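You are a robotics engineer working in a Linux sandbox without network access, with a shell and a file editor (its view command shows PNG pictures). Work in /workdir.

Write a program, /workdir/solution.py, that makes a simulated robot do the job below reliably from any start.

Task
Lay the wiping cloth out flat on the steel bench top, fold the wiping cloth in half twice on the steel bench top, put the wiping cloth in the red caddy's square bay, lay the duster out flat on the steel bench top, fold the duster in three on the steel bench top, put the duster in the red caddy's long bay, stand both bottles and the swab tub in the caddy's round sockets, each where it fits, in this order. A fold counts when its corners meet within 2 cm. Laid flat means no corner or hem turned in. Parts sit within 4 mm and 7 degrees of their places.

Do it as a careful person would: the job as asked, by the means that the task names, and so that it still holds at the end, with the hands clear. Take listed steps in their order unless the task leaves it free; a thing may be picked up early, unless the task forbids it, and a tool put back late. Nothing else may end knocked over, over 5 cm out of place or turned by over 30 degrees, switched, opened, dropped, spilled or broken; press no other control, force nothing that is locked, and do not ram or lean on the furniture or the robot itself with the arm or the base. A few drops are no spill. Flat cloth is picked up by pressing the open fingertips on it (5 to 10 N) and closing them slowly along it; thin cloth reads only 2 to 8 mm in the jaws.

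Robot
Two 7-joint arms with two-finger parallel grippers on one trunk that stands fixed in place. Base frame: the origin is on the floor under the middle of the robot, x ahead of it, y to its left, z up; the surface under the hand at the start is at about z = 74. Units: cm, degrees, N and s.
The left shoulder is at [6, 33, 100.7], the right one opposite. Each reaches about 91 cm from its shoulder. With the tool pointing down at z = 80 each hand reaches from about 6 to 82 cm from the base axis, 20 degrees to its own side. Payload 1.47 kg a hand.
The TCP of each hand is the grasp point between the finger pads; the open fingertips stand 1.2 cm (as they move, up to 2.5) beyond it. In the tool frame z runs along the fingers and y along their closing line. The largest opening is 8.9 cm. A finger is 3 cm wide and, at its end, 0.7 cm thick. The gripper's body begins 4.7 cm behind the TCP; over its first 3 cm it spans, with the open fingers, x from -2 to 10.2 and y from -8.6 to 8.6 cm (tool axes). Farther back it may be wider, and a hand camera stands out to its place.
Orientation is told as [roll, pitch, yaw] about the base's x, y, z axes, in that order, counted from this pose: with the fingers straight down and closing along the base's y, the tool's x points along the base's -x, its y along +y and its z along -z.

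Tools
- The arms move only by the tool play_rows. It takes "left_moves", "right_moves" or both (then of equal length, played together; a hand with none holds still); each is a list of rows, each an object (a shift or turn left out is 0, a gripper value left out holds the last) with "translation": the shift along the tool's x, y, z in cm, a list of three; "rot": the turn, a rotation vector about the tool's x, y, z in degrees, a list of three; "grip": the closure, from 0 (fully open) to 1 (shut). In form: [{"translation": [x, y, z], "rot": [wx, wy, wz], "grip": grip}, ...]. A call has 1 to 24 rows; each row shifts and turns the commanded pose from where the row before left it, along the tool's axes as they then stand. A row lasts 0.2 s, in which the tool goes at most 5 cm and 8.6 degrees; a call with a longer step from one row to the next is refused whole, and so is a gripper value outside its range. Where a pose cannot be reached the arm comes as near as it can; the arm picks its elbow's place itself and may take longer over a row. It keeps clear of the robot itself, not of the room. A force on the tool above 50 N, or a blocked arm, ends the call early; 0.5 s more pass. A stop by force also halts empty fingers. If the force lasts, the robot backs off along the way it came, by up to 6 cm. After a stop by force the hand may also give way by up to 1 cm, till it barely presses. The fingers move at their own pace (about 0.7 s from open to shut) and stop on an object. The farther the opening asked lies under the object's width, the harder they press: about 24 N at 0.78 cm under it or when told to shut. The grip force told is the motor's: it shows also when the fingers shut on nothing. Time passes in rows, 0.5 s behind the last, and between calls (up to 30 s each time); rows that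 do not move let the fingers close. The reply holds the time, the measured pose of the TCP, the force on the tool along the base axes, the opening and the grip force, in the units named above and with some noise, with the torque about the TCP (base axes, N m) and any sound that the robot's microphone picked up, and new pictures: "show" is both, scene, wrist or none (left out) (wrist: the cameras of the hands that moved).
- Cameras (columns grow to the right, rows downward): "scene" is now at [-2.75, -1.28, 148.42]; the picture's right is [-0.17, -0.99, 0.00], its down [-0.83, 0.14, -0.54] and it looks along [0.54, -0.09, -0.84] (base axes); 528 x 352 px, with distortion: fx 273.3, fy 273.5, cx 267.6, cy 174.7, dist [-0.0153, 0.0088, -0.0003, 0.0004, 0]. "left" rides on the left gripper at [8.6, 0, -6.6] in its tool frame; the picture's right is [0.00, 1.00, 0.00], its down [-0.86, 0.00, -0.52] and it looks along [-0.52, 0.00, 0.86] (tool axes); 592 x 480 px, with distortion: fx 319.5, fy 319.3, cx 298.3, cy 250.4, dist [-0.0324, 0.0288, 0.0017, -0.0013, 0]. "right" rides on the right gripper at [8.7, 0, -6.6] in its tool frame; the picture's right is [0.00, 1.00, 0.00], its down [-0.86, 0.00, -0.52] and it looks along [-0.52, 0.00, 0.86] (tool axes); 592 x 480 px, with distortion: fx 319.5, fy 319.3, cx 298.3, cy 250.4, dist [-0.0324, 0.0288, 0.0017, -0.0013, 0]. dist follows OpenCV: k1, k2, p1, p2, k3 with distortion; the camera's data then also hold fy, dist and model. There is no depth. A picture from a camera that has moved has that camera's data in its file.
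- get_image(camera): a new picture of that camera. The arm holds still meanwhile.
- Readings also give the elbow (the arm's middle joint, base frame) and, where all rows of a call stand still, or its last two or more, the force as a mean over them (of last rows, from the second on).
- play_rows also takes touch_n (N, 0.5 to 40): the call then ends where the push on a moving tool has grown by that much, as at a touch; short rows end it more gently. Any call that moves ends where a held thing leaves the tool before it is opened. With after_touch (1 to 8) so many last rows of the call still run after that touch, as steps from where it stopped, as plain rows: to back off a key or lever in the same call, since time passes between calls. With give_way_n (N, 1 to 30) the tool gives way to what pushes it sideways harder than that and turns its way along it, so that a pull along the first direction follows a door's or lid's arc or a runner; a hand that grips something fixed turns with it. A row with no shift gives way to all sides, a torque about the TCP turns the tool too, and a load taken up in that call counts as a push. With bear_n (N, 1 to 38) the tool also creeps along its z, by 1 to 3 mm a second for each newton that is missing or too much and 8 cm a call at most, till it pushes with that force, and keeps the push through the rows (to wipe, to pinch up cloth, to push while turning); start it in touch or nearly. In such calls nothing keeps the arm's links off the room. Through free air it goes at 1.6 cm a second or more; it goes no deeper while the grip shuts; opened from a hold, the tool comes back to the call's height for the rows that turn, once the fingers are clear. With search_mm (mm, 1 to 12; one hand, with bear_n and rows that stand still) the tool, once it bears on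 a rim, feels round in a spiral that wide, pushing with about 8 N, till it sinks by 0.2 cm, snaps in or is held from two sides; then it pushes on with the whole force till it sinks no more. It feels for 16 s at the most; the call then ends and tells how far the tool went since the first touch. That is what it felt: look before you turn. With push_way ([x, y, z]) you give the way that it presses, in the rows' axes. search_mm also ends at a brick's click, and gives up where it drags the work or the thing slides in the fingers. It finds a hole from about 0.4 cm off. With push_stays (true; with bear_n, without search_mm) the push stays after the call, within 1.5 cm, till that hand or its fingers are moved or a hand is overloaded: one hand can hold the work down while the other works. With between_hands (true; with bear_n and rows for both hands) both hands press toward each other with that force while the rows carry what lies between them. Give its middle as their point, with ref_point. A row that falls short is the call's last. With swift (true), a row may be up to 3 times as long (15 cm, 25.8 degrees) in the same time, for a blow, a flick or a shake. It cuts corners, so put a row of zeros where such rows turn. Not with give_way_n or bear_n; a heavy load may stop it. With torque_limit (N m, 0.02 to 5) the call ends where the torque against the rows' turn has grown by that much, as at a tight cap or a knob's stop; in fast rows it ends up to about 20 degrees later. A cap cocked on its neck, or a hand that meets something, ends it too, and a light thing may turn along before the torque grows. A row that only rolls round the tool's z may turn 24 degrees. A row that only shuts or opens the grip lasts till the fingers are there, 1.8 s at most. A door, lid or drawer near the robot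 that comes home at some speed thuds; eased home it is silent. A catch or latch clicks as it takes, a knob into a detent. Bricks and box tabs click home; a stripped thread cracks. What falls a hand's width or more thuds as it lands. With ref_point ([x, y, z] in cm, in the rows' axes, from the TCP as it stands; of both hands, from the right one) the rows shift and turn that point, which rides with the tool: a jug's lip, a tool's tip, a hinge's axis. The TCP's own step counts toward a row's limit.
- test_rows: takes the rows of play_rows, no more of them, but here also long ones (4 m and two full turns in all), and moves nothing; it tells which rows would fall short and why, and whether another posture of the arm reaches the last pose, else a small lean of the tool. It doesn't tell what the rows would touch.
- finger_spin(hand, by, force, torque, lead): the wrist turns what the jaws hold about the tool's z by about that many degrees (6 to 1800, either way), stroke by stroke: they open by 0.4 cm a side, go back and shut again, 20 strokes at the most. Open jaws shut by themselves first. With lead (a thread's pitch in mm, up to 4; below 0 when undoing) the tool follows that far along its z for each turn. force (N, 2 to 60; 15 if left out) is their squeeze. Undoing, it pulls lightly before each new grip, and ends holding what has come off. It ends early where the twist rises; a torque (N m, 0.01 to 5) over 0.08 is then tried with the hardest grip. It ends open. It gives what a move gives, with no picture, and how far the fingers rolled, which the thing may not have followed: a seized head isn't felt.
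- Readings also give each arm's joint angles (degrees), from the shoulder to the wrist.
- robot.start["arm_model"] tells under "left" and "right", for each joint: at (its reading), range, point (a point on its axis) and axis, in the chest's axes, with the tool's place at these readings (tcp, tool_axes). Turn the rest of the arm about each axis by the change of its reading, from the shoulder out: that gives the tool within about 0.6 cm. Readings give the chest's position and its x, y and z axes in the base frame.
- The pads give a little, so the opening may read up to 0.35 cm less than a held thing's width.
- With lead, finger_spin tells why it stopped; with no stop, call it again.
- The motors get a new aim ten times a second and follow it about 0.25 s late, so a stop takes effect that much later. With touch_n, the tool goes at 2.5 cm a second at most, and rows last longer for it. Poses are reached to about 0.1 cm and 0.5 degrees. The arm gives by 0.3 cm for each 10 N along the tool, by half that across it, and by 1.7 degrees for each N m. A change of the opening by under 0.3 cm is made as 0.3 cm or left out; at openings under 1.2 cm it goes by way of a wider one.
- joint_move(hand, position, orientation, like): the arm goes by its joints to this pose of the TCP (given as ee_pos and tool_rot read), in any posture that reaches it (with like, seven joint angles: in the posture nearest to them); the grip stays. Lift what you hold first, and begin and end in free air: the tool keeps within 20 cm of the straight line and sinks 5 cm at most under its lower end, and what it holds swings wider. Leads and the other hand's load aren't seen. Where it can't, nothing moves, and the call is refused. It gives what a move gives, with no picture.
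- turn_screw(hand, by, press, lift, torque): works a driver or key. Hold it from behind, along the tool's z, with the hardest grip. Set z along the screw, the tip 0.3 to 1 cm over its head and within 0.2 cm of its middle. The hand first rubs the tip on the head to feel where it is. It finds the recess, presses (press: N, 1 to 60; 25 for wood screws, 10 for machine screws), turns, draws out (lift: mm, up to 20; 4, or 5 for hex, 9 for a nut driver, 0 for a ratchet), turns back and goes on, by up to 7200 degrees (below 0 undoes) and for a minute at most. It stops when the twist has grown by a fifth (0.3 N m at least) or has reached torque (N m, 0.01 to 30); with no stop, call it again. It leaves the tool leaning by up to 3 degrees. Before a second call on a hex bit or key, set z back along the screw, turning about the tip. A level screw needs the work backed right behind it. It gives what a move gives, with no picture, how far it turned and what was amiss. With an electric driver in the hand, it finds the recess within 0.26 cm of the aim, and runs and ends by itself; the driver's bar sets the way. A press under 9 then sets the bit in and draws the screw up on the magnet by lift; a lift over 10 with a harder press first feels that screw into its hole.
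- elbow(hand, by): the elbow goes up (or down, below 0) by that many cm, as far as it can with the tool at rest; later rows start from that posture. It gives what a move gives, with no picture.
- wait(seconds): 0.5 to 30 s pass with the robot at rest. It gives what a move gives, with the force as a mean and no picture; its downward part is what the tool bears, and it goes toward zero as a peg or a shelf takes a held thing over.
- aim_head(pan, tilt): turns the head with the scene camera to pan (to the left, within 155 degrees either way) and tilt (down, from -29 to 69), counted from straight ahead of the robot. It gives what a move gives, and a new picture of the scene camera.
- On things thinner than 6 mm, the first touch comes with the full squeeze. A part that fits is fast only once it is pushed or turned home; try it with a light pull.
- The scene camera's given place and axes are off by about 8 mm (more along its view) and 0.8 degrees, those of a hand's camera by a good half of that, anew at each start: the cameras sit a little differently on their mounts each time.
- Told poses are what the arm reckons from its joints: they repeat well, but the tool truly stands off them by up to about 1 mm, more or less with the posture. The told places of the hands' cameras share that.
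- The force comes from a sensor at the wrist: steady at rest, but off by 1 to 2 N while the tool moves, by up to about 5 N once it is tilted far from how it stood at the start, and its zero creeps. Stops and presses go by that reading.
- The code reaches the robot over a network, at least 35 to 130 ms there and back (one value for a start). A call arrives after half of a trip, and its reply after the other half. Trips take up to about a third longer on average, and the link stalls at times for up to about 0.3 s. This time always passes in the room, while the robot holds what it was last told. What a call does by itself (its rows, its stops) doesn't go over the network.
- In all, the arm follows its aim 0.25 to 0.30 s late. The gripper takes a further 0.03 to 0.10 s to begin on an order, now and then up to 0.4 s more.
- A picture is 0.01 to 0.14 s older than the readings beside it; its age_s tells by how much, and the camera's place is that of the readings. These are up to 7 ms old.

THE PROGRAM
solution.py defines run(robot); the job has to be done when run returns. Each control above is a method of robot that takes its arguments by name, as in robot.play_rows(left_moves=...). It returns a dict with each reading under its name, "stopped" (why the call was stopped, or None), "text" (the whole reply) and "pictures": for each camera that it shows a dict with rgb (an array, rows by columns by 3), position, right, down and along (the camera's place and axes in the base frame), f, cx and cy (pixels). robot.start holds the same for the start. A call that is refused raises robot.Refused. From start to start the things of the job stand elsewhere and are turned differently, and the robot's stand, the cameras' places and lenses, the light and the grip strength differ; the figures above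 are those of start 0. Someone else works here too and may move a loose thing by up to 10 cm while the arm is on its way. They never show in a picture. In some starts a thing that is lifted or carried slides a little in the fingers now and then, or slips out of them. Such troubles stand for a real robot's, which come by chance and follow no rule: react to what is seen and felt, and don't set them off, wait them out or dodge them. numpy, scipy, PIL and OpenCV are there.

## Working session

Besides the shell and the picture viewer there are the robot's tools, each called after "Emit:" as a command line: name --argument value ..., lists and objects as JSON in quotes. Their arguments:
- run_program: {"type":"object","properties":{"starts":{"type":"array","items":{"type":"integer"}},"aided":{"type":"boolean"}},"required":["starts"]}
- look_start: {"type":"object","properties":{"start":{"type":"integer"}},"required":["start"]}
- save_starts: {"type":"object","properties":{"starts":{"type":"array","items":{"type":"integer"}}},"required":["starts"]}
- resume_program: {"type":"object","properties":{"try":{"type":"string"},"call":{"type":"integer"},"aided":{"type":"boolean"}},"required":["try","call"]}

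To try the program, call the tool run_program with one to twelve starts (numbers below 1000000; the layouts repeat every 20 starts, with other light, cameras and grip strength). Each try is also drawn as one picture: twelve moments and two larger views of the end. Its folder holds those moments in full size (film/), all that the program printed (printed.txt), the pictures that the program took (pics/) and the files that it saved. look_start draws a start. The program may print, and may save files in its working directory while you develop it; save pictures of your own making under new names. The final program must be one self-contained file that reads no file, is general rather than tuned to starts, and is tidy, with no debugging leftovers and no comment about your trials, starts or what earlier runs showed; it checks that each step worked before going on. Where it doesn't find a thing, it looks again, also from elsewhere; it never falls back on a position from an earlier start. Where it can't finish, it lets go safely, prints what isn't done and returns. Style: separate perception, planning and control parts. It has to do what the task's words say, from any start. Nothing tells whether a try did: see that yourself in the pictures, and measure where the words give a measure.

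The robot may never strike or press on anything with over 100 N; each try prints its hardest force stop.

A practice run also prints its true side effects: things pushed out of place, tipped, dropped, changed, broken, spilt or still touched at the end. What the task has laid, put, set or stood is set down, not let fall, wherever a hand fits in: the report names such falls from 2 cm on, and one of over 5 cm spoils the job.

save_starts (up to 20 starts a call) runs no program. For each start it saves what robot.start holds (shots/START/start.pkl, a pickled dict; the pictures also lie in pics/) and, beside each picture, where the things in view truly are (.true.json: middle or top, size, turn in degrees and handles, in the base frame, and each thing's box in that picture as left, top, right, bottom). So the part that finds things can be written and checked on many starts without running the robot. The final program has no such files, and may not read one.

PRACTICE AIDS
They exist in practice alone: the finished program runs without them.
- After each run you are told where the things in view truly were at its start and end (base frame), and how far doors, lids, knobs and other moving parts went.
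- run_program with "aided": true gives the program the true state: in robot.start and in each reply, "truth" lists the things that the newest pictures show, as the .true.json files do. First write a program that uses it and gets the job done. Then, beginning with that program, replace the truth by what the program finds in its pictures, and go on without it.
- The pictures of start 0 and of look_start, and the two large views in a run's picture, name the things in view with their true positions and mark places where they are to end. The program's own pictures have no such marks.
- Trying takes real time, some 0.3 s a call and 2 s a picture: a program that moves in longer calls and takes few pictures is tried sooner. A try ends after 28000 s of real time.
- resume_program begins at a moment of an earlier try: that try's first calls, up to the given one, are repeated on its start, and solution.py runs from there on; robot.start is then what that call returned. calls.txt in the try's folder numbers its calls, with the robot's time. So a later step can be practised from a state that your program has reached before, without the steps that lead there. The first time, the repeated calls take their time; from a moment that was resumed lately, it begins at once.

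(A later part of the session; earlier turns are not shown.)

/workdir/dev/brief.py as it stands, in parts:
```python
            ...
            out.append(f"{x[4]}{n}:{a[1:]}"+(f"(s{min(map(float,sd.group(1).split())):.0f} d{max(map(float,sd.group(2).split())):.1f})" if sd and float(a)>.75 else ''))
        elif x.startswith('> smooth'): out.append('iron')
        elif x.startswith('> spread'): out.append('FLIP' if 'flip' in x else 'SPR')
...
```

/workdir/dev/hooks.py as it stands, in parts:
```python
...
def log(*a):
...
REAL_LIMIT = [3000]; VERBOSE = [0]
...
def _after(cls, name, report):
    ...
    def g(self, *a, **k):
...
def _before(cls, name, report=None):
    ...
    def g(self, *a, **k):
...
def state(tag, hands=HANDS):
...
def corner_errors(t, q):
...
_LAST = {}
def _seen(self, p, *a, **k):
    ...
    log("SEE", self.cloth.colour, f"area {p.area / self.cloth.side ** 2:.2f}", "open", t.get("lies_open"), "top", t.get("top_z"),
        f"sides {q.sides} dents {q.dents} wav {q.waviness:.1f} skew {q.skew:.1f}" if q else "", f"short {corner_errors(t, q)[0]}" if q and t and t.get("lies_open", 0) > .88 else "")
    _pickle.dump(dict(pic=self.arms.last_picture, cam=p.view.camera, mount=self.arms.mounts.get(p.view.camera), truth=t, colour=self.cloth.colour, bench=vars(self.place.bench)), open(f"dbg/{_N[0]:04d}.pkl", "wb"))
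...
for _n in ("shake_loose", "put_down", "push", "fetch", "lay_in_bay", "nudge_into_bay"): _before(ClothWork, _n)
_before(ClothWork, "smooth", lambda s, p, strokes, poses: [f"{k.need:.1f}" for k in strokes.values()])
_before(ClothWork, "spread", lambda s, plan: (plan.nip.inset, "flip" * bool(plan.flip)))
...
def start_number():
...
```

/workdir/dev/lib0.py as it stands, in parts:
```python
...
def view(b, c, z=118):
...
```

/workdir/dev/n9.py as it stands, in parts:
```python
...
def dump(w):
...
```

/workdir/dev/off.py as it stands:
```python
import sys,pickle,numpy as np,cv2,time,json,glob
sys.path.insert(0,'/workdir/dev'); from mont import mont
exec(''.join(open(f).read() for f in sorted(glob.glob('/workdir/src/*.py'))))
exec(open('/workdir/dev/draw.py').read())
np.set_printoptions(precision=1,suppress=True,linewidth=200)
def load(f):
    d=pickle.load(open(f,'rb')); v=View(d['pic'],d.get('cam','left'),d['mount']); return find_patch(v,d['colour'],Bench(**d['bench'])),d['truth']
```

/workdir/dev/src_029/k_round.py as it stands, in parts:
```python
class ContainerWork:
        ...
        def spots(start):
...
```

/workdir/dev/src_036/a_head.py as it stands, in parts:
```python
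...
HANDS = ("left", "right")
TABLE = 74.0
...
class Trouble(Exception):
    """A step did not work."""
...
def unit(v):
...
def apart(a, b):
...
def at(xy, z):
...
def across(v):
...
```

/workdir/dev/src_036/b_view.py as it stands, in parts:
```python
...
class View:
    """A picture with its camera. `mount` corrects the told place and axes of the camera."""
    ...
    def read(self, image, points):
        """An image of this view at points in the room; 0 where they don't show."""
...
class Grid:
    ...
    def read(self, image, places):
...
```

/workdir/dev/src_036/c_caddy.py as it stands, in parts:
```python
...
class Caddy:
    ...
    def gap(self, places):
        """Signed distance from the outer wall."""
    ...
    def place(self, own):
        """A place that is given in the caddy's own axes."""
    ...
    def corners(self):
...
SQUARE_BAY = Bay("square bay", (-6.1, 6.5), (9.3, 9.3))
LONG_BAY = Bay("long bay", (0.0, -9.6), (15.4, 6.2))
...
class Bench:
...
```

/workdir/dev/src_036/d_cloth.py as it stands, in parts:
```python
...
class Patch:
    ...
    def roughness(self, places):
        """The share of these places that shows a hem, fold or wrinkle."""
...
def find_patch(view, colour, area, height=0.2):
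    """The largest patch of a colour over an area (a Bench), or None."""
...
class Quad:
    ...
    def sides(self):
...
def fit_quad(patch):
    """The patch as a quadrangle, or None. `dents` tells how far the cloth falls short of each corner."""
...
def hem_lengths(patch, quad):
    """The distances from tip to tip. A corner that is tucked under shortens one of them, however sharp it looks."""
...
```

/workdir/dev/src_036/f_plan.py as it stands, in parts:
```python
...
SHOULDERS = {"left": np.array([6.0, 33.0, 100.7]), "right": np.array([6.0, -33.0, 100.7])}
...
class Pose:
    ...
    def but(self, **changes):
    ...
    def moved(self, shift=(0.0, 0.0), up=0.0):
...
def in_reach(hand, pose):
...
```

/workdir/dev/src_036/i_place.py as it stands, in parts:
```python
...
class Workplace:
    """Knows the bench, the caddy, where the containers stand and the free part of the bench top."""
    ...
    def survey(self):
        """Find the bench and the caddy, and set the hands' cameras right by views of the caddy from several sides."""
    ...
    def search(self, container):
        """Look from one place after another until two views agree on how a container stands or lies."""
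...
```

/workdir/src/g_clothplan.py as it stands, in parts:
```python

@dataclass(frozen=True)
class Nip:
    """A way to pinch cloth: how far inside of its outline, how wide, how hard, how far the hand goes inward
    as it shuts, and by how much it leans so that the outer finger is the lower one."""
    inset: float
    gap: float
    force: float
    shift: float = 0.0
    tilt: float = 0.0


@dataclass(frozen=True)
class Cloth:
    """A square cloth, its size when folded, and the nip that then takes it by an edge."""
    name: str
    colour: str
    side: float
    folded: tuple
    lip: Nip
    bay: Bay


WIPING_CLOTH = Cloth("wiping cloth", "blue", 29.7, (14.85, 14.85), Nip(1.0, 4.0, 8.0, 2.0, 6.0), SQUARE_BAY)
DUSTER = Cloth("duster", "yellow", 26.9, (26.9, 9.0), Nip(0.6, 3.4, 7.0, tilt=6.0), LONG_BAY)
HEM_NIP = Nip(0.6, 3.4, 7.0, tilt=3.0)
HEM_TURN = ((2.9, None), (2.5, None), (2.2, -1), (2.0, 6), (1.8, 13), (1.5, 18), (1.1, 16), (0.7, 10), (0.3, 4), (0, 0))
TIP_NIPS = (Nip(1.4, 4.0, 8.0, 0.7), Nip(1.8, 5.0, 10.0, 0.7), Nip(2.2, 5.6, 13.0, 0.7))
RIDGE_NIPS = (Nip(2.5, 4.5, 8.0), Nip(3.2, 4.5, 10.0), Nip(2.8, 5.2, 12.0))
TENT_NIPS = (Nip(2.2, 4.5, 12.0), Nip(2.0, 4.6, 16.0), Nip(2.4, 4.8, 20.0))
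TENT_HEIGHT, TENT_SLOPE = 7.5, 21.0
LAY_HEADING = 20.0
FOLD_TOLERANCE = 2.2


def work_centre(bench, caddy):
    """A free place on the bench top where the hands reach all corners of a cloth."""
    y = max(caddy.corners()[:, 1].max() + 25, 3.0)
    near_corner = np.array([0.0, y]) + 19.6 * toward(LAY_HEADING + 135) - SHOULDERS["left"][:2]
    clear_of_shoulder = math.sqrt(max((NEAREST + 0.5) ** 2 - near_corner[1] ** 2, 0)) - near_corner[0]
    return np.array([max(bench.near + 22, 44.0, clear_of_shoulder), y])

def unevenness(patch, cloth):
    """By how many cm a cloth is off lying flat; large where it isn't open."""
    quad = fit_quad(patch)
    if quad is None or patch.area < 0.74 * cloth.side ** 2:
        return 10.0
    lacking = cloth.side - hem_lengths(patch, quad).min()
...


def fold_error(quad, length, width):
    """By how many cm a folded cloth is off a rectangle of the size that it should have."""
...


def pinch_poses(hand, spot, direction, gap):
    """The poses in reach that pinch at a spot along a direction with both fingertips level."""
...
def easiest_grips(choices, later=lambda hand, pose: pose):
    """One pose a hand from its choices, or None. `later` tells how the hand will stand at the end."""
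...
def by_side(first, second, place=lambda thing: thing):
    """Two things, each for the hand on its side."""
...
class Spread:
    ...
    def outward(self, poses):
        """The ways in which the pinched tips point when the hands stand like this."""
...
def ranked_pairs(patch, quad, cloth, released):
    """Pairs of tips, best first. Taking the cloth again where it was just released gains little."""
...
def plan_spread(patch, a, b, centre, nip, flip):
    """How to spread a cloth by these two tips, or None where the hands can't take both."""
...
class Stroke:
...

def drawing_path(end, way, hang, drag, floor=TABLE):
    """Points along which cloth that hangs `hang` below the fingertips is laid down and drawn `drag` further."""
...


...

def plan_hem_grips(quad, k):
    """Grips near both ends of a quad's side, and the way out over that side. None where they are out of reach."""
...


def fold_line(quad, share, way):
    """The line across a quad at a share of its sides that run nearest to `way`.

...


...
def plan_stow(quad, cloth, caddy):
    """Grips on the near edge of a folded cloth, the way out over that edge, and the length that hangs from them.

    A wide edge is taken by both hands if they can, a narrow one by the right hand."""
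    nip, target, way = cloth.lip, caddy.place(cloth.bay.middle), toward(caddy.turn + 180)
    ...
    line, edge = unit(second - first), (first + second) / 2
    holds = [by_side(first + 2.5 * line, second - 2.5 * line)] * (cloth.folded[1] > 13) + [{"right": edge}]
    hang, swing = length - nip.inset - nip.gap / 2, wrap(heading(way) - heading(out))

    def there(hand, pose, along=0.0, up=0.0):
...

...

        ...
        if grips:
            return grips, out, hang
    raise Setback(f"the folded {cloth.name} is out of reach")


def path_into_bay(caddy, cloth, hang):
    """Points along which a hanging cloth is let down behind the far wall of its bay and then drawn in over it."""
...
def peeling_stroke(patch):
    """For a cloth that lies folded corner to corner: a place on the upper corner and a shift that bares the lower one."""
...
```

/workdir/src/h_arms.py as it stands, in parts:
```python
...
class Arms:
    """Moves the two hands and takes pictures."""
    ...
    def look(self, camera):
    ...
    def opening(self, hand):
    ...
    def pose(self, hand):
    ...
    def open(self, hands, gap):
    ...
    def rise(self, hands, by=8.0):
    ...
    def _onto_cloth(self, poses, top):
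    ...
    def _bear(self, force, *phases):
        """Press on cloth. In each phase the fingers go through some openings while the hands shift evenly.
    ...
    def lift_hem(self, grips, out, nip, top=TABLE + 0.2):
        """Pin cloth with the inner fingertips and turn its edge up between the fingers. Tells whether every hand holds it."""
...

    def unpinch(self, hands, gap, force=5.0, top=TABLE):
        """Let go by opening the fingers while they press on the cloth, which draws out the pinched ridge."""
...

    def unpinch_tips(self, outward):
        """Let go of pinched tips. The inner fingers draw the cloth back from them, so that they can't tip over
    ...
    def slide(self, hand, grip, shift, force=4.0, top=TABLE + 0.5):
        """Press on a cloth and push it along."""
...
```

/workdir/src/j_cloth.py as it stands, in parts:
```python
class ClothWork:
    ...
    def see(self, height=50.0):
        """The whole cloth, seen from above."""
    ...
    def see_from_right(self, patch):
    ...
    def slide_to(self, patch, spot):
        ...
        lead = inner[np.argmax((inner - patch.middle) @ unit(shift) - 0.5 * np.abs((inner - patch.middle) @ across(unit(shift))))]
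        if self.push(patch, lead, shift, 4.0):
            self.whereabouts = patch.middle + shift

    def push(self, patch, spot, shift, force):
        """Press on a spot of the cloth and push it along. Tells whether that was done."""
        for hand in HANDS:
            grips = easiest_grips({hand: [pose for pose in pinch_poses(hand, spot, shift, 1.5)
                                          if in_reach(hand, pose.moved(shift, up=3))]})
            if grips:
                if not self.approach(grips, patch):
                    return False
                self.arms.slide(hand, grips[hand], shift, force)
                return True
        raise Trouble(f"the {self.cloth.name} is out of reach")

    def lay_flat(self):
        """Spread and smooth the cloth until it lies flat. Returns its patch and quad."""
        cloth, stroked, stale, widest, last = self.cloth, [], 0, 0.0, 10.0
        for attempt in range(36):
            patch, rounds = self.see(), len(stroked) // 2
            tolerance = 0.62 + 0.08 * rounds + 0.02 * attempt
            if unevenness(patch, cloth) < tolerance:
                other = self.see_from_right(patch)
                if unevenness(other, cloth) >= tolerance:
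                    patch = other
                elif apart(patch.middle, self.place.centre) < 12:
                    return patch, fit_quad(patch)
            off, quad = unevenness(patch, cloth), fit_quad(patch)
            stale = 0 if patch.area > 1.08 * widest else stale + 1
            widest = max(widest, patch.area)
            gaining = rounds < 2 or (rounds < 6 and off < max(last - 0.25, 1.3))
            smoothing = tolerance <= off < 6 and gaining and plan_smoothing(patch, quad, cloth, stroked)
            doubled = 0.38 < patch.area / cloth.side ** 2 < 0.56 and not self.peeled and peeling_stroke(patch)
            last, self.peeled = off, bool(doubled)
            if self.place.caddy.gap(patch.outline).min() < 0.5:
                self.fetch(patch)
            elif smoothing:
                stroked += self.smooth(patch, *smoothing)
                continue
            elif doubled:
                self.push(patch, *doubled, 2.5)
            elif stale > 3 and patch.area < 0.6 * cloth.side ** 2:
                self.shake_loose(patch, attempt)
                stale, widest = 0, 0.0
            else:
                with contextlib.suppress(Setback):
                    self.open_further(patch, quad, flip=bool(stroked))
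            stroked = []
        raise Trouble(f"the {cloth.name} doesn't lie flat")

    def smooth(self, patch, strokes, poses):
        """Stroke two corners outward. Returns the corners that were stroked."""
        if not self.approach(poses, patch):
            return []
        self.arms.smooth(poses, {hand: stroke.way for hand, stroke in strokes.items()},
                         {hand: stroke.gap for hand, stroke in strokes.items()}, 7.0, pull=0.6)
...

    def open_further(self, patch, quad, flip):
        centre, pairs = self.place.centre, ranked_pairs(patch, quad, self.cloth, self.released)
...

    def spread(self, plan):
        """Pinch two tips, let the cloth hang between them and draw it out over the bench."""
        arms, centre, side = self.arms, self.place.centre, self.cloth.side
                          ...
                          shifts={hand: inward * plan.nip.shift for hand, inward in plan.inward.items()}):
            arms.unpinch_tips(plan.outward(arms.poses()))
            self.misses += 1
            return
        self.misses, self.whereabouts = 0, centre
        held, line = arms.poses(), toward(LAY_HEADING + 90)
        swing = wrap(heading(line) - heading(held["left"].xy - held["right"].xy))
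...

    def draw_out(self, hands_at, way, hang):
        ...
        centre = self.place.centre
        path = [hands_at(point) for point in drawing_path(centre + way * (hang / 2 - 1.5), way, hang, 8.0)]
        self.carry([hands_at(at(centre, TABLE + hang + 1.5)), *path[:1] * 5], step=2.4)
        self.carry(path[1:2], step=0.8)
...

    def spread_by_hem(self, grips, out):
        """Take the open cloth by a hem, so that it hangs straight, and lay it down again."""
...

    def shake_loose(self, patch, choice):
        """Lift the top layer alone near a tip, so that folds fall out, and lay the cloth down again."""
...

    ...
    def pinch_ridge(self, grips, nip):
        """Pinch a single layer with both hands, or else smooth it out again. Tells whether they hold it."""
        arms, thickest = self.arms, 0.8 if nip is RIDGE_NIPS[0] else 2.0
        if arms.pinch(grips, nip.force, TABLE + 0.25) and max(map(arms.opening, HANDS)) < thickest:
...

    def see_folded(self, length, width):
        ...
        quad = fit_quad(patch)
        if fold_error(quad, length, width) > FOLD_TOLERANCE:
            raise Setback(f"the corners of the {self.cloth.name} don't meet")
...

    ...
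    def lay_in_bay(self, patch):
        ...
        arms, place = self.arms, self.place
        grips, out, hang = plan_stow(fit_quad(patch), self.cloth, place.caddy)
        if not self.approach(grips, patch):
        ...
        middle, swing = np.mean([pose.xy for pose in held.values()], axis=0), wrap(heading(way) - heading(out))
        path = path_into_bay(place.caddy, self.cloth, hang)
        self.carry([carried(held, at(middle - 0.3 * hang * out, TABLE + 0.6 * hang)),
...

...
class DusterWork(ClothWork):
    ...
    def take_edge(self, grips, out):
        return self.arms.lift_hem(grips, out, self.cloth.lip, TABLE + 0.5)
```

```bash
cd /workdir && cat > dev/classes.py <<'E'
import sys,re,glob; exec(open('/workdir/dev/off.py').read())
rows=[]
for run in sys.argv[1].split(','):
  for d in sorted(glob.glob(f'/workdir/runs/{run}_start*')):
    irons=0
    for l in open(d+'/log.txt'):
        m=re.match(r'\[(\d+)\] t=(\d+) r=(\d+) (.*)',l)
        if not m: continue
        n,t,r,x=m.groups()
        if x.startswith(('> spread','> push','> put')): irons=0
        if x.startswith('> smooth'): irons+=1
        if x.startswith('SEE') and irons>=1 and float(re.search(r'area (\S+)',x)[1])>.9:
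            D=pickle.load(open(f'{d}/dbg/{int(n):04d}.pkl','rb')); T=D['truth']
            if not T: continue
            p=find_patch(View(D['pic'],D.get('cam','left'),D['mount']),D['colour'],Bench(**D['bench']),0.2); q=fit_quad(p)
            if q is None: continue
            cl=WIPING_CLOTH if D['colour']=='blue' else DUSTER; C=np.array(T['own_corners'])
            off=np.array([np.hypot(*(q.corners-c[:2]).T).min() for c in C]); z=C[:,2]-74; k=off.argmax()
            rows.append((D['colour'],D['cam'],irons,off[k],z[k],unevenness(p,cl),q.dents.max(),cl.side-q.sides.min(),cl.side-hem_lengths(p,q).min(),q.waviness,q.skew,f'{run}:{d[-2:]}:{n}'))
pickle.dump(rows,open('/tmp/classes.pkl','wb'))
for c in('blue','yellow'):
  for name,f in (('ok <1.2',lambda r:r[3]<1.2),('mid 1.2-1.8',lambda r:1.2<=r[3]<1.8),('low 1.8-2.6',lambda r:1.8<=r[3]<2.6 and r[4]<.95),('low >2.6',lambda r:r[3]>=2.6 and r[4]<.95),('high >1.8',lambda r:r[3]>=1.8 and r[4]>=.95)):
    R=np.array([r[5:11] for r in rows if r[0]==c and r[1]=='left' and f(r)])
    if len(R): print(c,f'{name:12s} n={len(R):3d}',' '.join(f'{nm} {np.percentile(R[:,i],[0,20,50,80,100])}' for i,nm in enumerate(('unev','dent','short','lack'))))
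E
python3 dev/classes.py 033,036,037
```

```text
blue ok <1.2      n= 33 unev [0.4 0.5 0.6 0.8 1.6] dent [0.3 0.4 0.5 0.7 1.2] short [0.2 0.5 0.6 0.8 1.2] lack [0.6 0.7 0.9 1.2 2.3]
blue mid 1.2-1.8  n= 13 unev [0.6 0.7 1.1 1.4 1.8] dent [0.5 0.7 0.8 1.1 1.5] short [0.5 0.6 0.9 1.1 1.8] lack [0.9 1.  1.6 1.9 2.5]
blue low 1.8-2.6  n=  8 unev [1.  1.2 1.3 1.5 1.8] dent [0.7 0.8 0.9 1.  1.4] short [0.6 0.8 0.9 1.  1.2] lack [1.6 1.7 1.9 2.  2.6]
blue low >2.6     n=  7 unev [2.1 2.2 2.3 2.8 2.9] dent [1.  1.4 1.9 2.2 2.4] short [0.7 0.8 1.  2.  2.8] lack [2.  3.  3.1 3.9 4.2]
blue high >1.8    n=  1 unev [1.8 1.8 1.8 1.8 1.8] dent [1.8 1.8 1.8 1.8 1.8] short [0.4 0.4 0.4 0.4 0.4] lack [1.9 1.9 1.9 1.9 1.9]
yellow ok <1.2      n= 18 unev [0.3 0.5 0.6 1.4 1.9] dent [0.2 0.4 0.5 0.7 0.8] short [0.4 0.7 0.9 1.3 2.6] lack [0.7 1.  1.2 1.8 2.7]
yellow mid 1.2-1.8  n= 18 unev [0.5 0.7 1.1 1.4 1.7] dent [0.5 0.6 0.8 1.1 1.6] short [0.5 0.7 0.8 1.  2.1] lack [1.1 1.4 1.6 1.9 2.4]
yellow low 1.8-2.6  n=  8 unev [1.5 1.5 1.6 2.2 2.6] dent [0.9 1.  1.1 1.2 1.9] short [0.8 0.8 0.9 1.4 1.9] lack [2.1 2.1 2.3 3.1 3.7]
yellow low >2.6     n= 35 unev [1.4 1.9 2.3 2.9 5.6] dent [1.1 1.4 1.9 2.3 2.8] short [0.5 0.7 1.2 1.6 7. ] lack [1.8 2.6 3.2 4.1 8.1]
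yellow high >1.8    n= 15 unev [1.1 1.1 1.5 2.1 2.6] dent [1.  1.1 1.2 1.9 2.6] short [0.4 0.8 1.  1.1 2.1] lack [1.5 1.7 2.2 3.  3.7]
```

```bash
cd /workdir && ls runs/037_start67/dbg/g* runs/037_start74/dbg/g*; python3 - <<'E'
from PIL import Image
import glob
fs=[sorted(glob.glob(f'/workdir/runs/037_start{s}/dbg/g*'),key=lambda f:int(f.split('/g')[-1][:-4]))[-1] for s in (67,74)]
m=Image.new('RGB',(1400,500))
for i,f in enumerate(fs): m.paste(Image.open(f).crop((150,190,450,404)).resize((700,500),Image.LANCZOS),(700*i,0))
m.save('/workdir/pics/g.png')
E
python3 dev/pick.py 037 4 350 17 67:315,335 74:298,318
```

```text
runs/037_start67/dbg/g154.png
runs/037_start67/dbg/g196.png
runs/037_start67/dbg/g323.png
runs/037_start74/dbg/g108.png
runs/037_start74/dbg/g153.png
runs/037_start74/dbg/g306.png
```

View /workdir/pics/g.png

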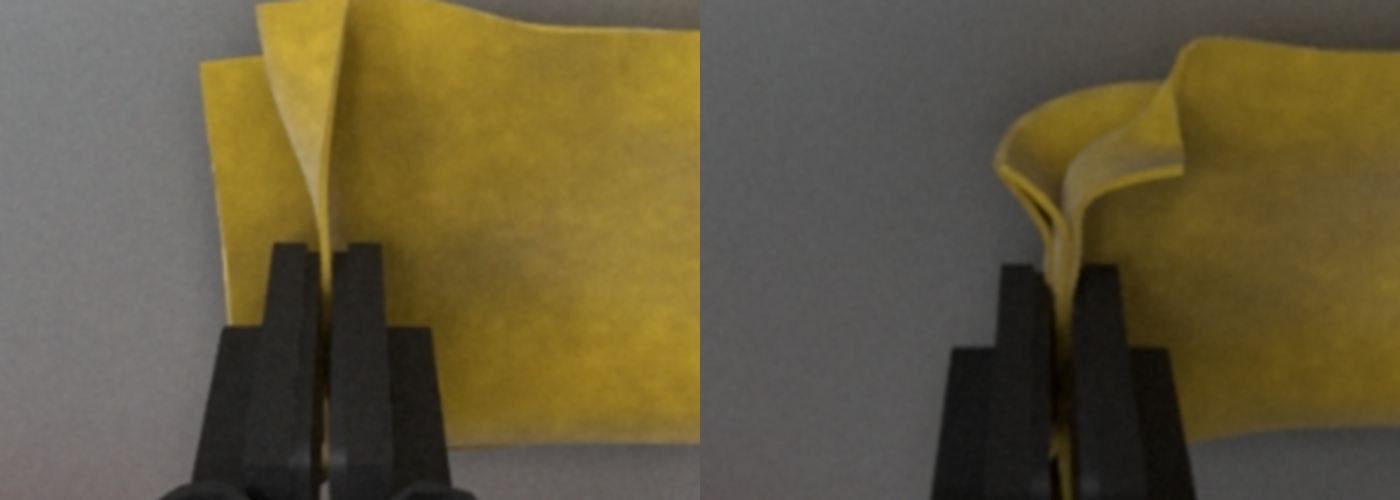

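View /workdir/pics/m.png

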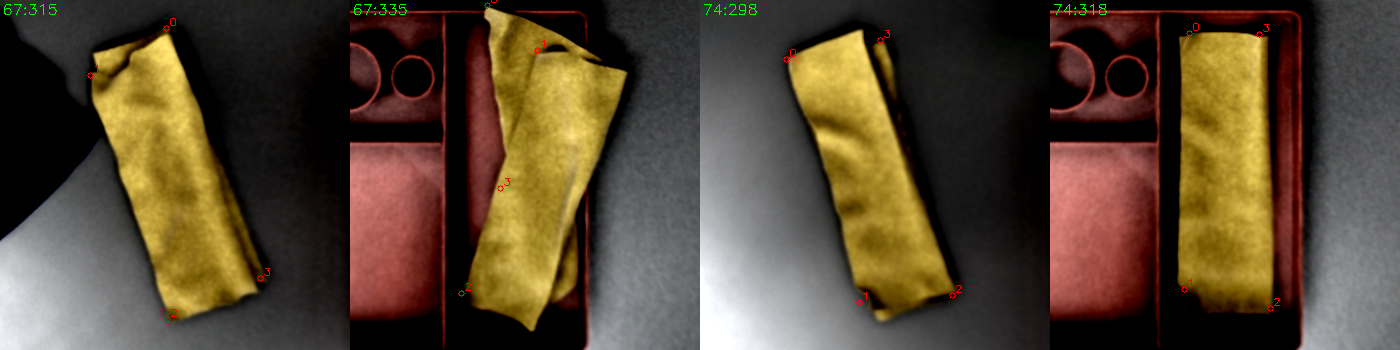

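```bash
cd /workdir && grep -m4 -A1 "out of reach" runs/037_start75/log.txt | cut -c1-420; cat dev/mock.py | head -80
```

```text
[96] t=181 r=252    ! right hand out of reach, approached as far as the arm can: row 15 (row 15: the arm is stretched; short by 2.4 cm and 4.0 degrees)
[96] t=181 r=252    follow: a hand fell short goal {'left': (array([ 70.9,  41.8, 103.7]), 245), 'right': (array([ 79.6,  17.7, 103.7]), 155)} | l tip [ 70.9  41.8 103.6] yaw 245 F [ 0.1 -0.9  0. ] w 0.2 | r tip [ 77.3  16.8 103.8] yaw 155 F [-1.8 -1.2  0.3] w 0.2
--
[132] t=261 r=408    ! right hand out of reach, approached as far as the arm can: row 14 (row 14: the arm is stretched; short by 0.7 cm and 1.0 degrees)
[132] t=261 r=408    follow: a hand fell short goal {'left': (array([ 70.9,  41.7, 103.7]), 244), 'right': (array([ 79.6,  17.8, 103.7]), 155)} | l tip [ 68.7  41.  103.7] yaw 244 F [-0.1 -0.4 -0.3] w 0.16 | r tip [ 76.8  16.7 103.6] yaw 155 F [-1.5 -1.5 -0.4] w 0.2
--
[149] t=292 r=467    ! right hand out of reach, approached as far as the arm can: row 14 (row 14: the arm is stretched; short by 0.8 cm and 1.0 degrees)
[149] t=292 r=467    follow: a hand fell short goal {'left': (array([ 70.9,  41.6, 103.7]), 245), 'right': (array([ 79.6,  17.9, 103.7]), 155)} | l tip [ 68.7  41.  103.6] yaw 245 F [ 0.4 -0.7  0. ] w 0.2 | r tip [ 76.6  16.8 103.5] yaw 155 F [-1.8 -1.4  0.2] w 0.2
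--
[165] t=322 r=538    ! right hand out of reach, approached as far as the arm can: row 14 (row 14: the arm is stretched; short by 0.8 cm and 1.0 degrees)
[165] t=322 r=538    follow: a hand fell short goal {'left': (array([ 70.9,  41.7, 103.7]), 245), 'right': (array([ 79.6,  17.8, 103.7]), 155)} | l tip [ 68.8  40.9 103.8] yaw 245 F [-0.1  0.2  0.1] w 0.24 | r tip [ 76.6  16.7 103.6] yaw 155 F [-1.5 -1.4  0.1] w 0.24
"""Kinematic mock: catches Python errors in control paths."""
exec(open('/workdir/dev/off.py').read())
class Robot:
    class Refused(Exception): pass
    def __init__(s):
        s.p={'left':np.array([45,10.5,101.]),'right':np.array([28.6,-50,108.])}; s.R={h:Rotation.from_euler('z',180,degrees=True).as_matrix()@np.diag([-1.,1,-1]) for h in HANDS}; s.w={h:8.9 for h in HANDS}; s.t=0; s.min=0.4; s.floor=74.2; s.start=s.rep(); s.n=0
    def rep(s,stopped=None):
        d=dict(time=s.t,stopped=stopped,text='',pictures={c:PIC for c in ('left','right','scene')})
        for h in HANDS:
            d[h+'_ee_pos']=s.p[h].tolist(); d[h+'_tool_rot']=Rotation.from_matrix(s.R[h]@np.diag([-1.,1,-1])).as_euler('xyz',degrees=True).tolist()
            d[h+'_grip_width']=s.w[h]; d[h+'_wrist_force']=[0,0,0]; d[h+'_finger_force']=0; d[h+'_joint angles']=[0]*7; d[h+'_elbow']=(SHOULDERS[h]+[0,0,30]).tolist()
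        return d
    def play_rows(s,left_moves=None,right_moves=None,**o):
        json.dumps([left_moves,right_moves,o])
        if left_moves and right_moves: assert len(left_moves)==len(right_moves)
        for h,m in (('left',left_moves),('right',right_moves)):
            if m: assert 1<=len(m)<=24,len(m)
            for r in m or []:
                tr,ro=np.array(r.get('translation',[0,0,0.])),np.array(r.get('rot',[0,0,0.])); assert np.linalg.norm(tr)<=5 and np.linalg.norm(ro)<=8.6,(tr,ro)
                s.p[h]=s.p[h]+s.R[h]@tr; s.R[h]=s.R[h]@Rotation.from_rotvec(ro,degrees=True).as_matrix()
                if 'grip' in r: s.w[h]=max(8.9*(1-r['grip']),s.min)
        s.t+=.5+.2*len(left_moves or right_moves); return s.rep()
    def joint_move(s,hand,position,orientation,like):
        json.dumps([position,orientation,like]); s.p[hand]=np.array(position); s.R[hand]=Rotation.from_euler('xyz',orientation,degrees=True).as_matrix()@np.diag([-1.,1,-1]); s.t+=2; return s.rep()
    def get_image(s,camera): return s.rep()
PIC=pickle.load(open('/workdir/runs/029_start26/dbg/c0056.pk','rb'))['pic']
def fake(middle,l,w,turn):
    p=FLAT; c=middle+np.array([[1,1],[-1,1],[-1,-1],[1,-1]])*[l/2,w/2]@np.array([toward(turn),toward(turn+90)])
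    ins=np.zeros(p.inside.shape,np.uint8); cv2.fillConvexPoly(ins,np.round((c-p.grid.low)/p.grid.cell)[:,::-1].astype(np.int32),1)
    return replace(p,outline=resampled(c),area=l*w,middle=np.array(middle,float),inside=cv2.distanceTransform(ins,cv2.DIST_L2,3)*p.grid.cell)
FLAT,_=load('/workdir/runs/029_start32/dbg/0204.pkl'); d=pickle.load(open('/workdir/runs/029_start32/dbg/0204.pkl','rb'))
lies_as_seen=lambda *a:True
caddy_has_moved=lambda *a:False
shows_cloth=lambda *a:False
def setup():
    r=Robot(); a=Arms(r); pl=Workplace(a); pl.bench=b=Bench(**d['bench']); pl.caddy=Caddy(np.array([(b.near+b.far)/2-15.5,(b.left+b.right)/2-34.5]),0.,np.array([15.8,16.2])); pl.centre=work_centre(b,pl.caddy); pl.look_at_caddy=lambda:None
    return r,a,pl
if __name__=='__main__':
    r,a,pl=setup(); c=pl.centre; print(c,pl.caddy.middle)
    L=lambda s,n:load(f'/workdir/runs/029_start{s}/dbg/{n:04d}.pkl')[0]
    def script(w,seq):
        it=iter(seq); w.see=lambda *k:next(it); w.see_from_right=lambda p:p; return w
    w=script(WipingClothWork(a,pl,WIPING_CLOTH),[fake(pl.caddy.place((-6,12)),20,14,0),fake(c,29.7,29.7,20),fake(c,29.7,14.9,20),fake(c,14.9,14.9,20),fake(pl.caddy.place((-3,6.5)),14.9,14.9,0),fake(pl.caddy.place(SQUARE_BAY.middle),14.9,14.9,0)]); w.put_away(); print('blue',r.t)
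    w=script(DusterWork(a,pl,DUSTER),[L(32,98),L(32,124),L(21,146),L(21,146),L(32,145),L(26,269),L(26,269),L(26,269)]+[L(32,124)]*5+[fake(c,26.9,26.9,20),fake(c,26.9,9,20),fake(pl.caddy.place(LONG_BAY.middle),26.9,9,0)]); w.put_away(); print('duster',r.t)
    script(w,[L(32,98),fake(c+[0,45],12,12,0)]).move_aside()
    w.put_down(HANDS); a.empty_hands()
    cw=ContainerWork(a,pl); pl.containers={k:pl.caddy.middle+[28,16*i-10] for i,k in enumerate(CONTAINERS)}; pl.containers[CONTAINERS[2]]=c+[15,-10]
    find_standing=lambda v,k,b,near=None:Sighting(np.array(near[:2]) if near is not None else pl.caddy.middle+[28,0])
    cw.holds=lambda k:True; find_socket=lambda v,k,near,w:near
    cw.clear_the_way(); print(pl.containers.values())
    for k in CONTAINERS: cw.seat(k)
    print('seated',r.t)
    import collections; st=collections.Counter()
    for k in CONTAINERS:
      for dx,dy in ((26,0),(35,-8),(26,20),(44,5),(10,28)):
        for ang in range(0,360,30):
            ly=Sighting(pl.caddy.middle+[dx,dy]-5*toward(ang),toward(ang))
            try:
                g,e=plan_righting(k,ly,pl.free_spots(),np.vstack([cw.obstacles(k),pl.caddy.surface()])); kind='slant' if abs(apart(g.lean,0)-SLANT)<.01 else 'turn'
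                if kind=='turn':
                    way=toward(ang+e.yaw-g.yaw); g2,_=plan_righting(k,Sighting(e.tcp[:2]-way*.85*k.grip_height,way),pl.free_spots(),np.vstack([cw.obstacles(k),pl.caddy.surface()])); kind+='+slant' if abs(apart(g2.lean,0)-SLANT)<.01 else '+turn'
            except Trouble: kind='none'
            st[(dx,dy,kind)]+=1
    print(sorted(st.items())); cw.stand_up(k,ly); print(cw.set_down(k,holding(k,at(c,70),180,0)))
```

```bash
cd /workdir && cp -r src dev/src_037 && python3 - <<'E'
import re
def sub(f,a,b,n=1):
    s=open(f).read(); assert s.count(a)==n,(f,a,s.count(a)); open(f,'w').write(s.replace(a,b))
def cut(f,a,b,new=''):
    s=open(f).read(); i=s.index(a); j=s.index(b,i); open(f,'w').write(s[:i]+new+s[j:])
P='src/g_clothplan.py'; J='src/j_cloth.py'; H='src/h_arms.py'
cut(P,'def plan_hem_grips','def fold_line'); sub(P,'HEM_NIP = Nip(0.6, 3.4, 7.0, tilt=3.0)\n','')
cut(J,'    def spread_by_hem','    def shake_loose')
sub(P,'quad is None or patch.area < 0.74 * cloth.side ** 2:\n        return 10.0','quad is None or patch.area < 0.6 * cloth.side ** 2:\n        return 10.0')
# cloth table
cut(P,'@dataclass(frozen=True)\nclass Cloth','HEM_TURN =','''@dataclass(frozen=True)
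class Cloth:
    """A square cloth, its size when folded and by how much its outline may then be off, the most that a single
    pinched ridge reads in the jaws, and the nip that takes the folded cloth by an edge."""
    name: str
    colour: str
    side: float
    folded: tuple
    tolerance: float
    ridge: float
    lip: Nip
    bay: Bay


WIPING_CLOTH = Cloth("wiping cloth", "blue", 29.7, (14.85, 14.85), 2.2, 0.8, Nip(1.0, 4.0, 8.0, 2.0, 6.0), SQUARE_BAY)
DUSTER = Cloth("duster", "yellow", 26.9, (26.9, 9.0), 2.8, 1.3, Nip(0.6, 3.4, 7.0, tilt=6.0), LONG_BAY)
''')
sub(P,'FOLD_TOLERANCE = 2.2\n','CRIMP_MARGIN = 0.9\n')
sub(J,'> FOLD_TOLERANCE','> self.cloth.tolerance')
sub(J,'0.8 if nip is RIDGE_NIPS[0] else 2.0','self.cloth.ridge if nip is RIDGE_NIPS[0] else 2.0')
# strokes
cut(P,'@dataclass\nclass Stroke','def drawing_path','''@dataclass
class Stroke:
    """Where a smoothing stroke for a corner begins, which way it goes and how far the hand opens for it.

    A stroke that crimps halts on the corner's tip and bends the cloth behind it against its curl."""
    corner: np.ndarray
    start: np.ndarray
    way: np.ndarray
    gap: float
    need: float
    crimps: bool = False


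def times_at(corner, strokes):
    return sum(apart(corner, stroke.corner) < 6 for stroke in strokes)


def owes_crimp(corner, done):
    return not times_at(corner, [stroke for stroke in done if stroke.crimps])


def corner_strokes(patch, quad, cloth, done, curled):
    """A stroke for each corner: out along the diagonal, or across a hem that is turned in there."""
    short = np.maximum(cloth.side - quad.sides, 0)
    along = [unit(quad.corners[(k + 1) % 4] - quad.corners[k]) for k in range(4)]

    def turned_in(k):
        band = [quad.corners[k] + s * along[k] + depth * across(along[k])
                for s in np.arange(2, quad.sides[k] - 2) for depth in np.arange(0.9, 5.0, 0.2)]
        return (short[k - 1] + short[(k + 1) % 4]) * (0.03 + patch.roughness(band))

    hem = max(range(4), key=turned_in)
    widths = {hem: (short[hem - 1], along[hem]), (hem + 1) % 4: (short[(hem + 1) % 4], -along[hem])}
    strokes = []
    for k, (corner, dent) in enumerate(zip(quad.corners, quad.dents)):
        width, inward = widths.get(k, (0.0, None))
        if width > 1.7:
            way = unit(-across(along[hem]) - 0.25 * inward)
            strokes.append(Stroke(corner, corner + 2.0 * inward - np.clip(width + 2.7, 6, 9) * way, way, 8.6, width ** 2))
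        else:
            way, inset = unit(corner - quad.middle), float(np.clip(2 * dent + 2.2, 6.0, 9.0))
            owed = curled and owes_crimp(corner, done)
            need = dent ** 2 + 0.25 * min(max(short[k], short[k - 1]), 1.7) ** 2 + 0.6 * owed
            crimps = dent < 2.2 and (owed or dent > 0.8 and times_at(corner, done) > 0)
            strokes.append(Stroke(corner, corner - inset * way, way, min(inset + 1.0, 8.6), need, crimps))
    return strokes


def plan_smoothing(patch, cloth, done, curled):
    """Strokes and poses for the two neighbouring corners that need it most, or None.

    Corners that have been stroked before count for less; corners that are known to be `curled` up are owed a crimp."""
    def need(stroke):
        return stroke.need / (1 + times_at(stroke.corner, done)) ** 2

    strokes = corner_strokes(patch, fit_quad(patch), cloth, done, curled)
    for pair in sorted(zip(strokes, strokes[1:] + strokes[:1]), key=lambda pair: -sum(map(need, pair))):
        pair = by_side(*pair, lambda stroke: stroke.start)
        poses = easiest_grips({hand: pinch_poses(hand, stroke.start, stroke.way, 1.0) for hand, stroke in pair.items()})
        if poses:
            return pair, poses
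    return None


''')
cut(H,'    def smooth(self','    def unpinch(self','''    def smooth(self, poses, strokes, force=7.0):
        """Hold cloth down with one finger of each hand and stroke it outward with the other by opening the hands.

        The hands first draw the cloth between them straight."""
        def phase(begin, end, count):
            return {hand: (np.linspace(begin[hand], end[hand], count + 1)[1:], stroke.way * (end[hand] - begin[hand]) / 2)
                    for hand, stroke in strokes.items()}

        self._onto_cloth({hand: pose.but(lean=pose.lean + 1.2 * strokes[hand].way) for hand, pose in poses.items()},
                         TABLE + 0.1)
        middle = np.mean([pose.xy for pose in poses.values()], axis=0)
        shut, wide = {hand: pose.gap for hand, pose in poses.items()}, {hand: strokes[hand].gap for hand in poses}
        draw = {hand: ([shut[hand]] * 3, 0.6 * unit(pose.xy - middle)) for hand, pose in poses.items()}
        on_tip = {hand: apart(stroke.start, stroke.corner) + shut[hand] / 2 - CRIMP_MARGIN if stroke.crimps else stroke.gap
                  for hand, stroke in strokes.items()}
        self._bear(force, draw, phase(shut, on_tip, 8))
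        if any(stroke.crimps for stroke in strokes.values()):
            arched = {hand: on_tip[hand] - 3.6 * stroke.crimps for hand, stroke in strokes.items()}
            self._bear(force, phase(on_tip, arched, 6), phase(arched, arched, 2), phase(arched, wide, 8))
        self.rise(poses, 6.0)

''')
cut(J,'    def lay_flat(self):','    def open_further','''    def lay_flat(self):
        """Spread and smooth the cloth until it lies flat. Returns its patch and quad."""
        cloth, flips, flipped, stale, widest = self.cloth, 0, False, 0, 0.0
        for attempt in range(20):
            patch = self.see()
            if self.place.caddy.gap(patch.outline).min() < 0.5:
                self.fetch(patch)
                continue
            lies_open = unevenness(patch, cloth) < (9 if flipped else 6) and (flipped or patch.area > 0.74 * cloth.side ** 2)
            if lies_open:
                patch, off = self.smooth_out(patch, curled=flips > 0)
                if off < 1.05 + 0.4 * (flips > 0) + 0.02 * attempt and apart(patch.middle, self.place.centre) < 12:
                    return patch, fit_quad(patch)
            stale = 0 if patch.area > 1.08 * widest else stale + 1
            widest, flipped = max(widest, patch.area), False
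            doubled = 0.38 < patch.area / cloth.side ** 2 < 0.56 and not self.peeled and peeling_stroke(patch)
            self.peeled = bool(doubled)
            if doubled:
                self.push(patch, *doubled, 2.5)
            elif stale > 3 and patch.area < 0.6 * cloth.side ** 2:
                self.shake_loose(patch, attempt)
                stale, widest = 0, 0.0
            else:
                with contextlib.suppress(Setback):
                    flipped = self.open_further(patch, flip=lies_open and off > 1.05) and lies_open and off > 1.05
                    flips += flipped
        raise Trouble(f"the {cloth.name} doesn't lie flat")

    def smooth_out(self, patch, curled):
        """Stroke the corners of the open cloth for as long as that helps. Returns its patch and how uneven it stays."""
        cloth, done, last = self.cloth, [], math.inf
        for rounds in itertools.count():
            judged, tolerance, off = patch, 0.62 + 0.08 * rounds, unevenness(patch, cloth)
            owed = curled and off < 10 and any(owes_crimp(corner, done) for corner in fit_quad(patch).corners)
            if off < tolerance and not owed:
                judged = max(patch, self.see_from_right(patch), key=lambda seen: unevenness(seen, cloth))
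                off = unevenness(judged, cloth)
            gaining = rounds < 2 + curled or (rounds < 6 and off < max(last - 0.25, 1.3))
            plan = gaining and (owed or tolerance <= off < 10) and plan_smoothing(judged, cloth, done, curled)
            if not plan:
                return patch, off
            strokes, poses = plan
            if self.approach(poses, judged):
                self.arms.smooth(poses, strokes)
                done += strokes.values()
            patch, last = self.see(), off

''')
cut(J,'    def open_further','    def spread(self','''    def open_further(self, patch, flip):
        """Spread the cloth by its best pair of tips, or else bring it where it has some. Tells whether it was spread."""
        centre, pairs = self.place.centre, ranked_pairs(patch, fit_quad(patch), self.cloth, self.released)
        astray = apart(patch.middle, centre) > 10
        for worth, a, b in pairs:
            if worth < (0.7 if astray else 0.0) * pairs[0][0] or astray and patch.area < 0.28 * self.cloth.side ** 2:
                break
            plan = plan_spread(patch, a, b, centre, TIP_NIPS[self.misses % len(TIP_NIPS)], flip)
            if plan:
                return self.approach(plan.grips, patch) and self.spread(plan)
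        if astray:
            self.slide_to(patch, centre)
        else:
            self.shake_loose(patch, 0)
        return False

''')
sub(J,'''draw it out over the bench."""''','''draw it out over the bench. Tells whether that was done."""''')
sub(J,'''            self.misses += 1
            return
''','''            self.misses += 1
            return False
''')
sub(J,'''        else:
            arms.unpinch_tips(plan.outward(arms.poses()))

''','''        else:
            arms.unpinch_tips(plan.outward(arms.poses()))
        return True

''')
sub(J,'''        path = [hands_at(point) for point in drawing_path(centre + way * (hang / 2 - 1.5), way, hang, 8.0)]
''','''        for drag in (8.0, 6.0, 4.0, 2.0, 0.0):
            path = [hands_at(point) for point in drawing_path(centre + way * (hang / 2 - 1.5), way, hang, drag)]
            if all(apart(pose.xy, SHOULDERS[hand][:2]) < 83 for hand, pose in path[0].items()):
                break
''')
# pushing
cut(J,'        if self.push(patch, lead, shift, 4.0):','    def lay_flat','''        self.push(patch, lead, shift, 4.0)

    def push(self, patch, spot, shift, force):
        """Press on a spot of the cloth and push it along, as far as a hand reaches."""
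        for share, hand in itertools.product((1.0, 0.7, 0.45, 0.25), HANDS):
            grips = easiest_grips({hand: [pose for pose in pinch_poses(hand, spot, shift, 1.5)
                                          if in_reach(hand, pose.moved(share * shift, up=3))]})
            if grips:
                if self.approach(grips, patch):
                    self.arms.slide(hand, grips[hand], share * shift, force)
                    self.whereabouts = patch.middle + share * shift * (apart(shift, 0) > 9.5)
                return
        raise Trouble(f"the {self.cloth.name} is out of reach")

''')
# stowing
sub(P,'''    A wide edge is taken by both hands if they can, a narrow one by the right hand."""''','''    A wide edge is taken by both hands if they can. A narrow one is taken by the right hand, beside the fold that
    ties the lowest layer to the others."""''')
sub(P,'''    holds = [by_side(first + 2.5 * line, second - 2.5 * line)] * (cloth.folded[1] > 13) + [{"right": edge}]
''','''    ends = by_side(first + 2.5 * line, second - 2.5 * line)
    holds = [ends, {"right": edge}] if cloth.folded[1] > 13 else [{"right": ends["left"]}]
''')
sub(P,'''            return grips, out, hang
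''','''            return grips, out, hang, (np.mean(list(spots.values()), axis=0) - edge) @ across(out)
''')
sub(P,'''the way out over that edge, and the length that hangs from them.
''','''the way out over that edge, the length that hangs from them
    and how far they are off the edge's middle.
''')
sub(J,'grips, out, hang = plan_stow','grips, out, hang, aside = plan_stow')
sub(J,'path = path_into_bay(place.caddy, self.cloth, hang)','path = [point + at(aside * across(way), 0) for point in path_into_bay(place.caddy, self.cloth, hang)]')
sub(J,'''        return self.arms.lift_hem(grips, out, self.cloth.lip, TABLE + 0.5)''','''        return self.arms.lift_hem(grips, out, self.cloth.lip, TABLE + 0.5) and self.arms.opening("right") > 0.25''')
E
grep -n "aside" src/*.py | head -20; cat dev/mockh.py
```

```text
src/f_plan.py:137:def aside(hand, pose):
src/h_arms.py:115:            self.move(unturned if there else {hand: aside(hand, pose) for hand, pose in self.poses().items()})
src/j_cloth.py:85:    def move_aside(self):
src/j_cloth.py:301:        grips, out, hang, aside = plan_stow(fit_quad(patch), self.cloth, place.caddy)
src/j_cloth.py:308:        path = [point + at(aside * across(way), 0) for point in path_into_bay(place.caddy, self.cloth, hang)]
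src/k_round.py:26:        """Stand aside the containers that are in the way of the cloths, the nearest first."""
src/l_job.py:21:             ("slide the duster out of the way", duster.move_aside),
import os,sys
exec(open('/workdir/dev/mock.py').read().split("if __name__")[0])
os.makedirs('/tmp/mk_start3',exist_ok=True); os.chdir('/tmp/mk_start3')
exec(open('/workdir/dev/hooks.py').read()); exec(open(f'/workdir/dev/{sys.argv[1]}.py').read())
L=lambda s,n:load(f'/workdir/runs/029_start{s}/dbg/{n:04d}.pkl')[0]
def script(w,seq):
    it=iter(seq)
    def see(*k):
        p=next(it); w.arms.look('left'); _seen(w,p); return p
    w.see=see; w.see_from_right=lambda p:p; return w
exec(open(sys.argv[2]).read() if len(sys.argv)>2 else '')
```

```bash
cd /workdir && python3 - <<'E'
def sub(f,a,b,n=1):
    s=open(f).read(); assert s.count(a)==n,(f,a,s.count(a)); open(f,'w').write(s.replace(a,b))
def cut(f,a,b,new=''):
    s=open(f).read(); i=s.index(a); j=s.index(b,i); open(f,'w').write(s[:i]+new+s[j:])
P='src/g_clothplan.py'; J='src/j_cloth.py'; H='src/h_arms.py'
cut(J,'        self.push(patch, lead, shift, 4.0)','    def smooth_out','''        self.whereabouts = patch.middle + shift * self.push(patch, lead, shift, 4.0)

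    def push(self, patch, spot, shift, force):
        """Press on a spot of the cloth and push it along as far as a hand reaches. Returns the share that was done."""
        for share, hand in itertools.product((1.0, 0.7, 0.45, 0.25), HANDS):
            grips = easiest_grips({hand: [pose for pose in pinch_poses(hand, spot, shift, 1.5)
                                          if in_reach(hand, pose.moved(share * shift, up=3))]})
            if grips:
                if not self.approach(grips, patch):
                    return 0.0
                self.arms.slide(hand, grips[hand], share * shift, force)
                return share
        raise Trouble(f"the {self.cloth.name} is out of reach")

    def lay_flat(self):
        """Spread and smooth the cloth until it lies flat. Returns its patch and quad.

        What smoothing doesn't mend is tucked under; the cloth is then turned over, which brings that to the top."""
        cloth, flips, flipped, stale, widest = self.cloth, 0, False, 0, 0.0
        for attempt in range(20):
            patch, tucked = self.see(), False
            if self.place.caddy.gap(patch.outline).min() < 0.5:
                self.fetch(patch)
                continue
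            if lies_open(patch, cloth, flipped):
                patch, off = self.smooth_out(patch, curled=flips > 0)
                tucked = off > 1.05 + 0.4 * (flips > 0) + 0.02 * attempt
                if not tucked and apart(patch.middle, self.place.centre) < 12:
                    return patch, fit_quad(patch)
            stale = 0 if patch.area > 1.08 * widest else stale + 1
            widest, flipped = max(widest, patch.area), False
            doubled = 0.38 < patch.area / cloth.side ** 2 < 0.56 and not self.peeled and peeling_stroke(patch)
            self.peeled = bool(doubled)
            if doubled:
                self.push(patch, *doubled, 2.5)
            elif stale > 3 and patch.area < 0.6 * cloth.side ** 2:
                self.shake_loose(patch, attempt)
                stale, widest = 0, 0.0
            else:
                with contextlib.suppress(Setback):
                    flipped = self.open_further(patch, flip=tucked) and tucked
                    flips += flipped
        raise Trouble(f"the {cloth.name} doesn't lie flat")

''')
sub(P,'def fold_error(','''def lies_open(patch, cloth, flipped):
    """Whether a cloth is open enough for smoothing. After a flip its faults lie on top, so they may be greater."""
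    return unevenness(patch, cloth) < (9 if flipped else 6) and (flipped or patch.area > 0.74 * cloth.side ** 2)


def fold_error(''')
sub(P,'by_side(first + 2.5 * line, second - 2.5 * line)','by_side(first + 2.3 * line, second - 2.3 * line)')
sub(J,'hang, aside = plan_stow','hang, offset = plan_stow'); sub(J,'at(aside * across(way), 0)','at(offset * across(way), 0)')
sub('dev/hooks.py','''_before(ClothWork, "smooth", lambda s, p, strokes, poses: [f"{k.need:.1f}" for k in strokes.values()])''',
'''def _which(xy):
    t = _LAST["t"]; return int(np.hypot(*(np.array(t["own_corners"])[:, :2] - xy).T).argmin()) if t else "?"
_before(Arms, "smooth", lambda s, poses, strokes: [f"{_which(k.corner)}{'C' if k.crimps else 'h' if k.gap == 8.6 else 'p'}" for k in strokes.values()])''')
sub('dev/hooks.py','''f"short {corner_errors(t, q)[0]}" if q and t and t.get("lies_open", 0) > .88 else "")''','''f"short {corner_errors(t, q)[0]} z {corner_errors(t, q)[1]} unev {unevenness(p, self.cloth):.2f} {p.view.camera[0]}" if q and t and t.get("lies_open", 0) > .6 else "")''')
sub('dev/brief.py',"out.append('iron')","out.append('i'+x[9:].replace(' ',''))")
E
cat > dev/n11.py <<'E'
REAL_LIMIT[0] = 1560
def snap(arms, cam, name):
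    cv2.imwrite(f"dbg/{name}.png", arms.look(cam).rgb[..., ::-1].astype(np.uint8))
def _lifted(s, r, grips, *a, **k):
    log("pinched", "hem", [s.opening(h) for h in grips]); snap(s, "right", f"g{_N[0]}")
_after(Arms, "lift_hem", _lifted)
def main(robot):
    global CRIMP_MARGIN
    n = start_number() % 12
    CRIMP_MARGIN = (0.55, 1.0)[n % 2]
    arms = Arms(robot); _A[0] = arms; place = Workplace(arms); place.survey()
    containers = ContainerWork(arms, place); containers.clear_the_way()
    blue, duster = WipingClothWork(arms, place, WIPING_CLOTH), DusterWork(arms, place, DUSTER)
    w, other = (blue, duster) if n in (0, 3, 6) else (duster, blue)
    other.move_aside()
    if w is blue:
        first = w.smooth_out; state = []
        def forced(patch, curled):
            patch, off = first(patch, curled); state.append(1)
            return patch, off if len(state) > 1 else 2.0
        w.smooth_out = forced
    attempt(arms, w.put_away)
E
python3 dev/mock.py 2>&1 | tail -8
```

```text
    w=script(DusterWork(a,pl,DUSTER),[L(32,98),L(32,124),L(21,146),L(21,146),L(32,145),L(26,269),L(26,269),L(26,269)]+[L(32,124)]*5+[fake(c,26.9,26.9,20),fake(c,26.9,9,20),fake(pl.caddy.place(LONG_BAY.middle),26.9,9,0)]); w.put_away(); print('duster',r.t)
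                                                                                                                                                                                                                              ~~~~~~~~~~^^
  File "<string>", line 1708, in put_away
  File "<string>", line 1814, in lay_flat
  File "/workdir/dev/mock.py", line 42, in <lambda>
    it=iter(seq); w.see=lambda *k:next(it); w.see_from_right=lambda p:p; return w
                                  ~~~~^^^^
StopIteration
```

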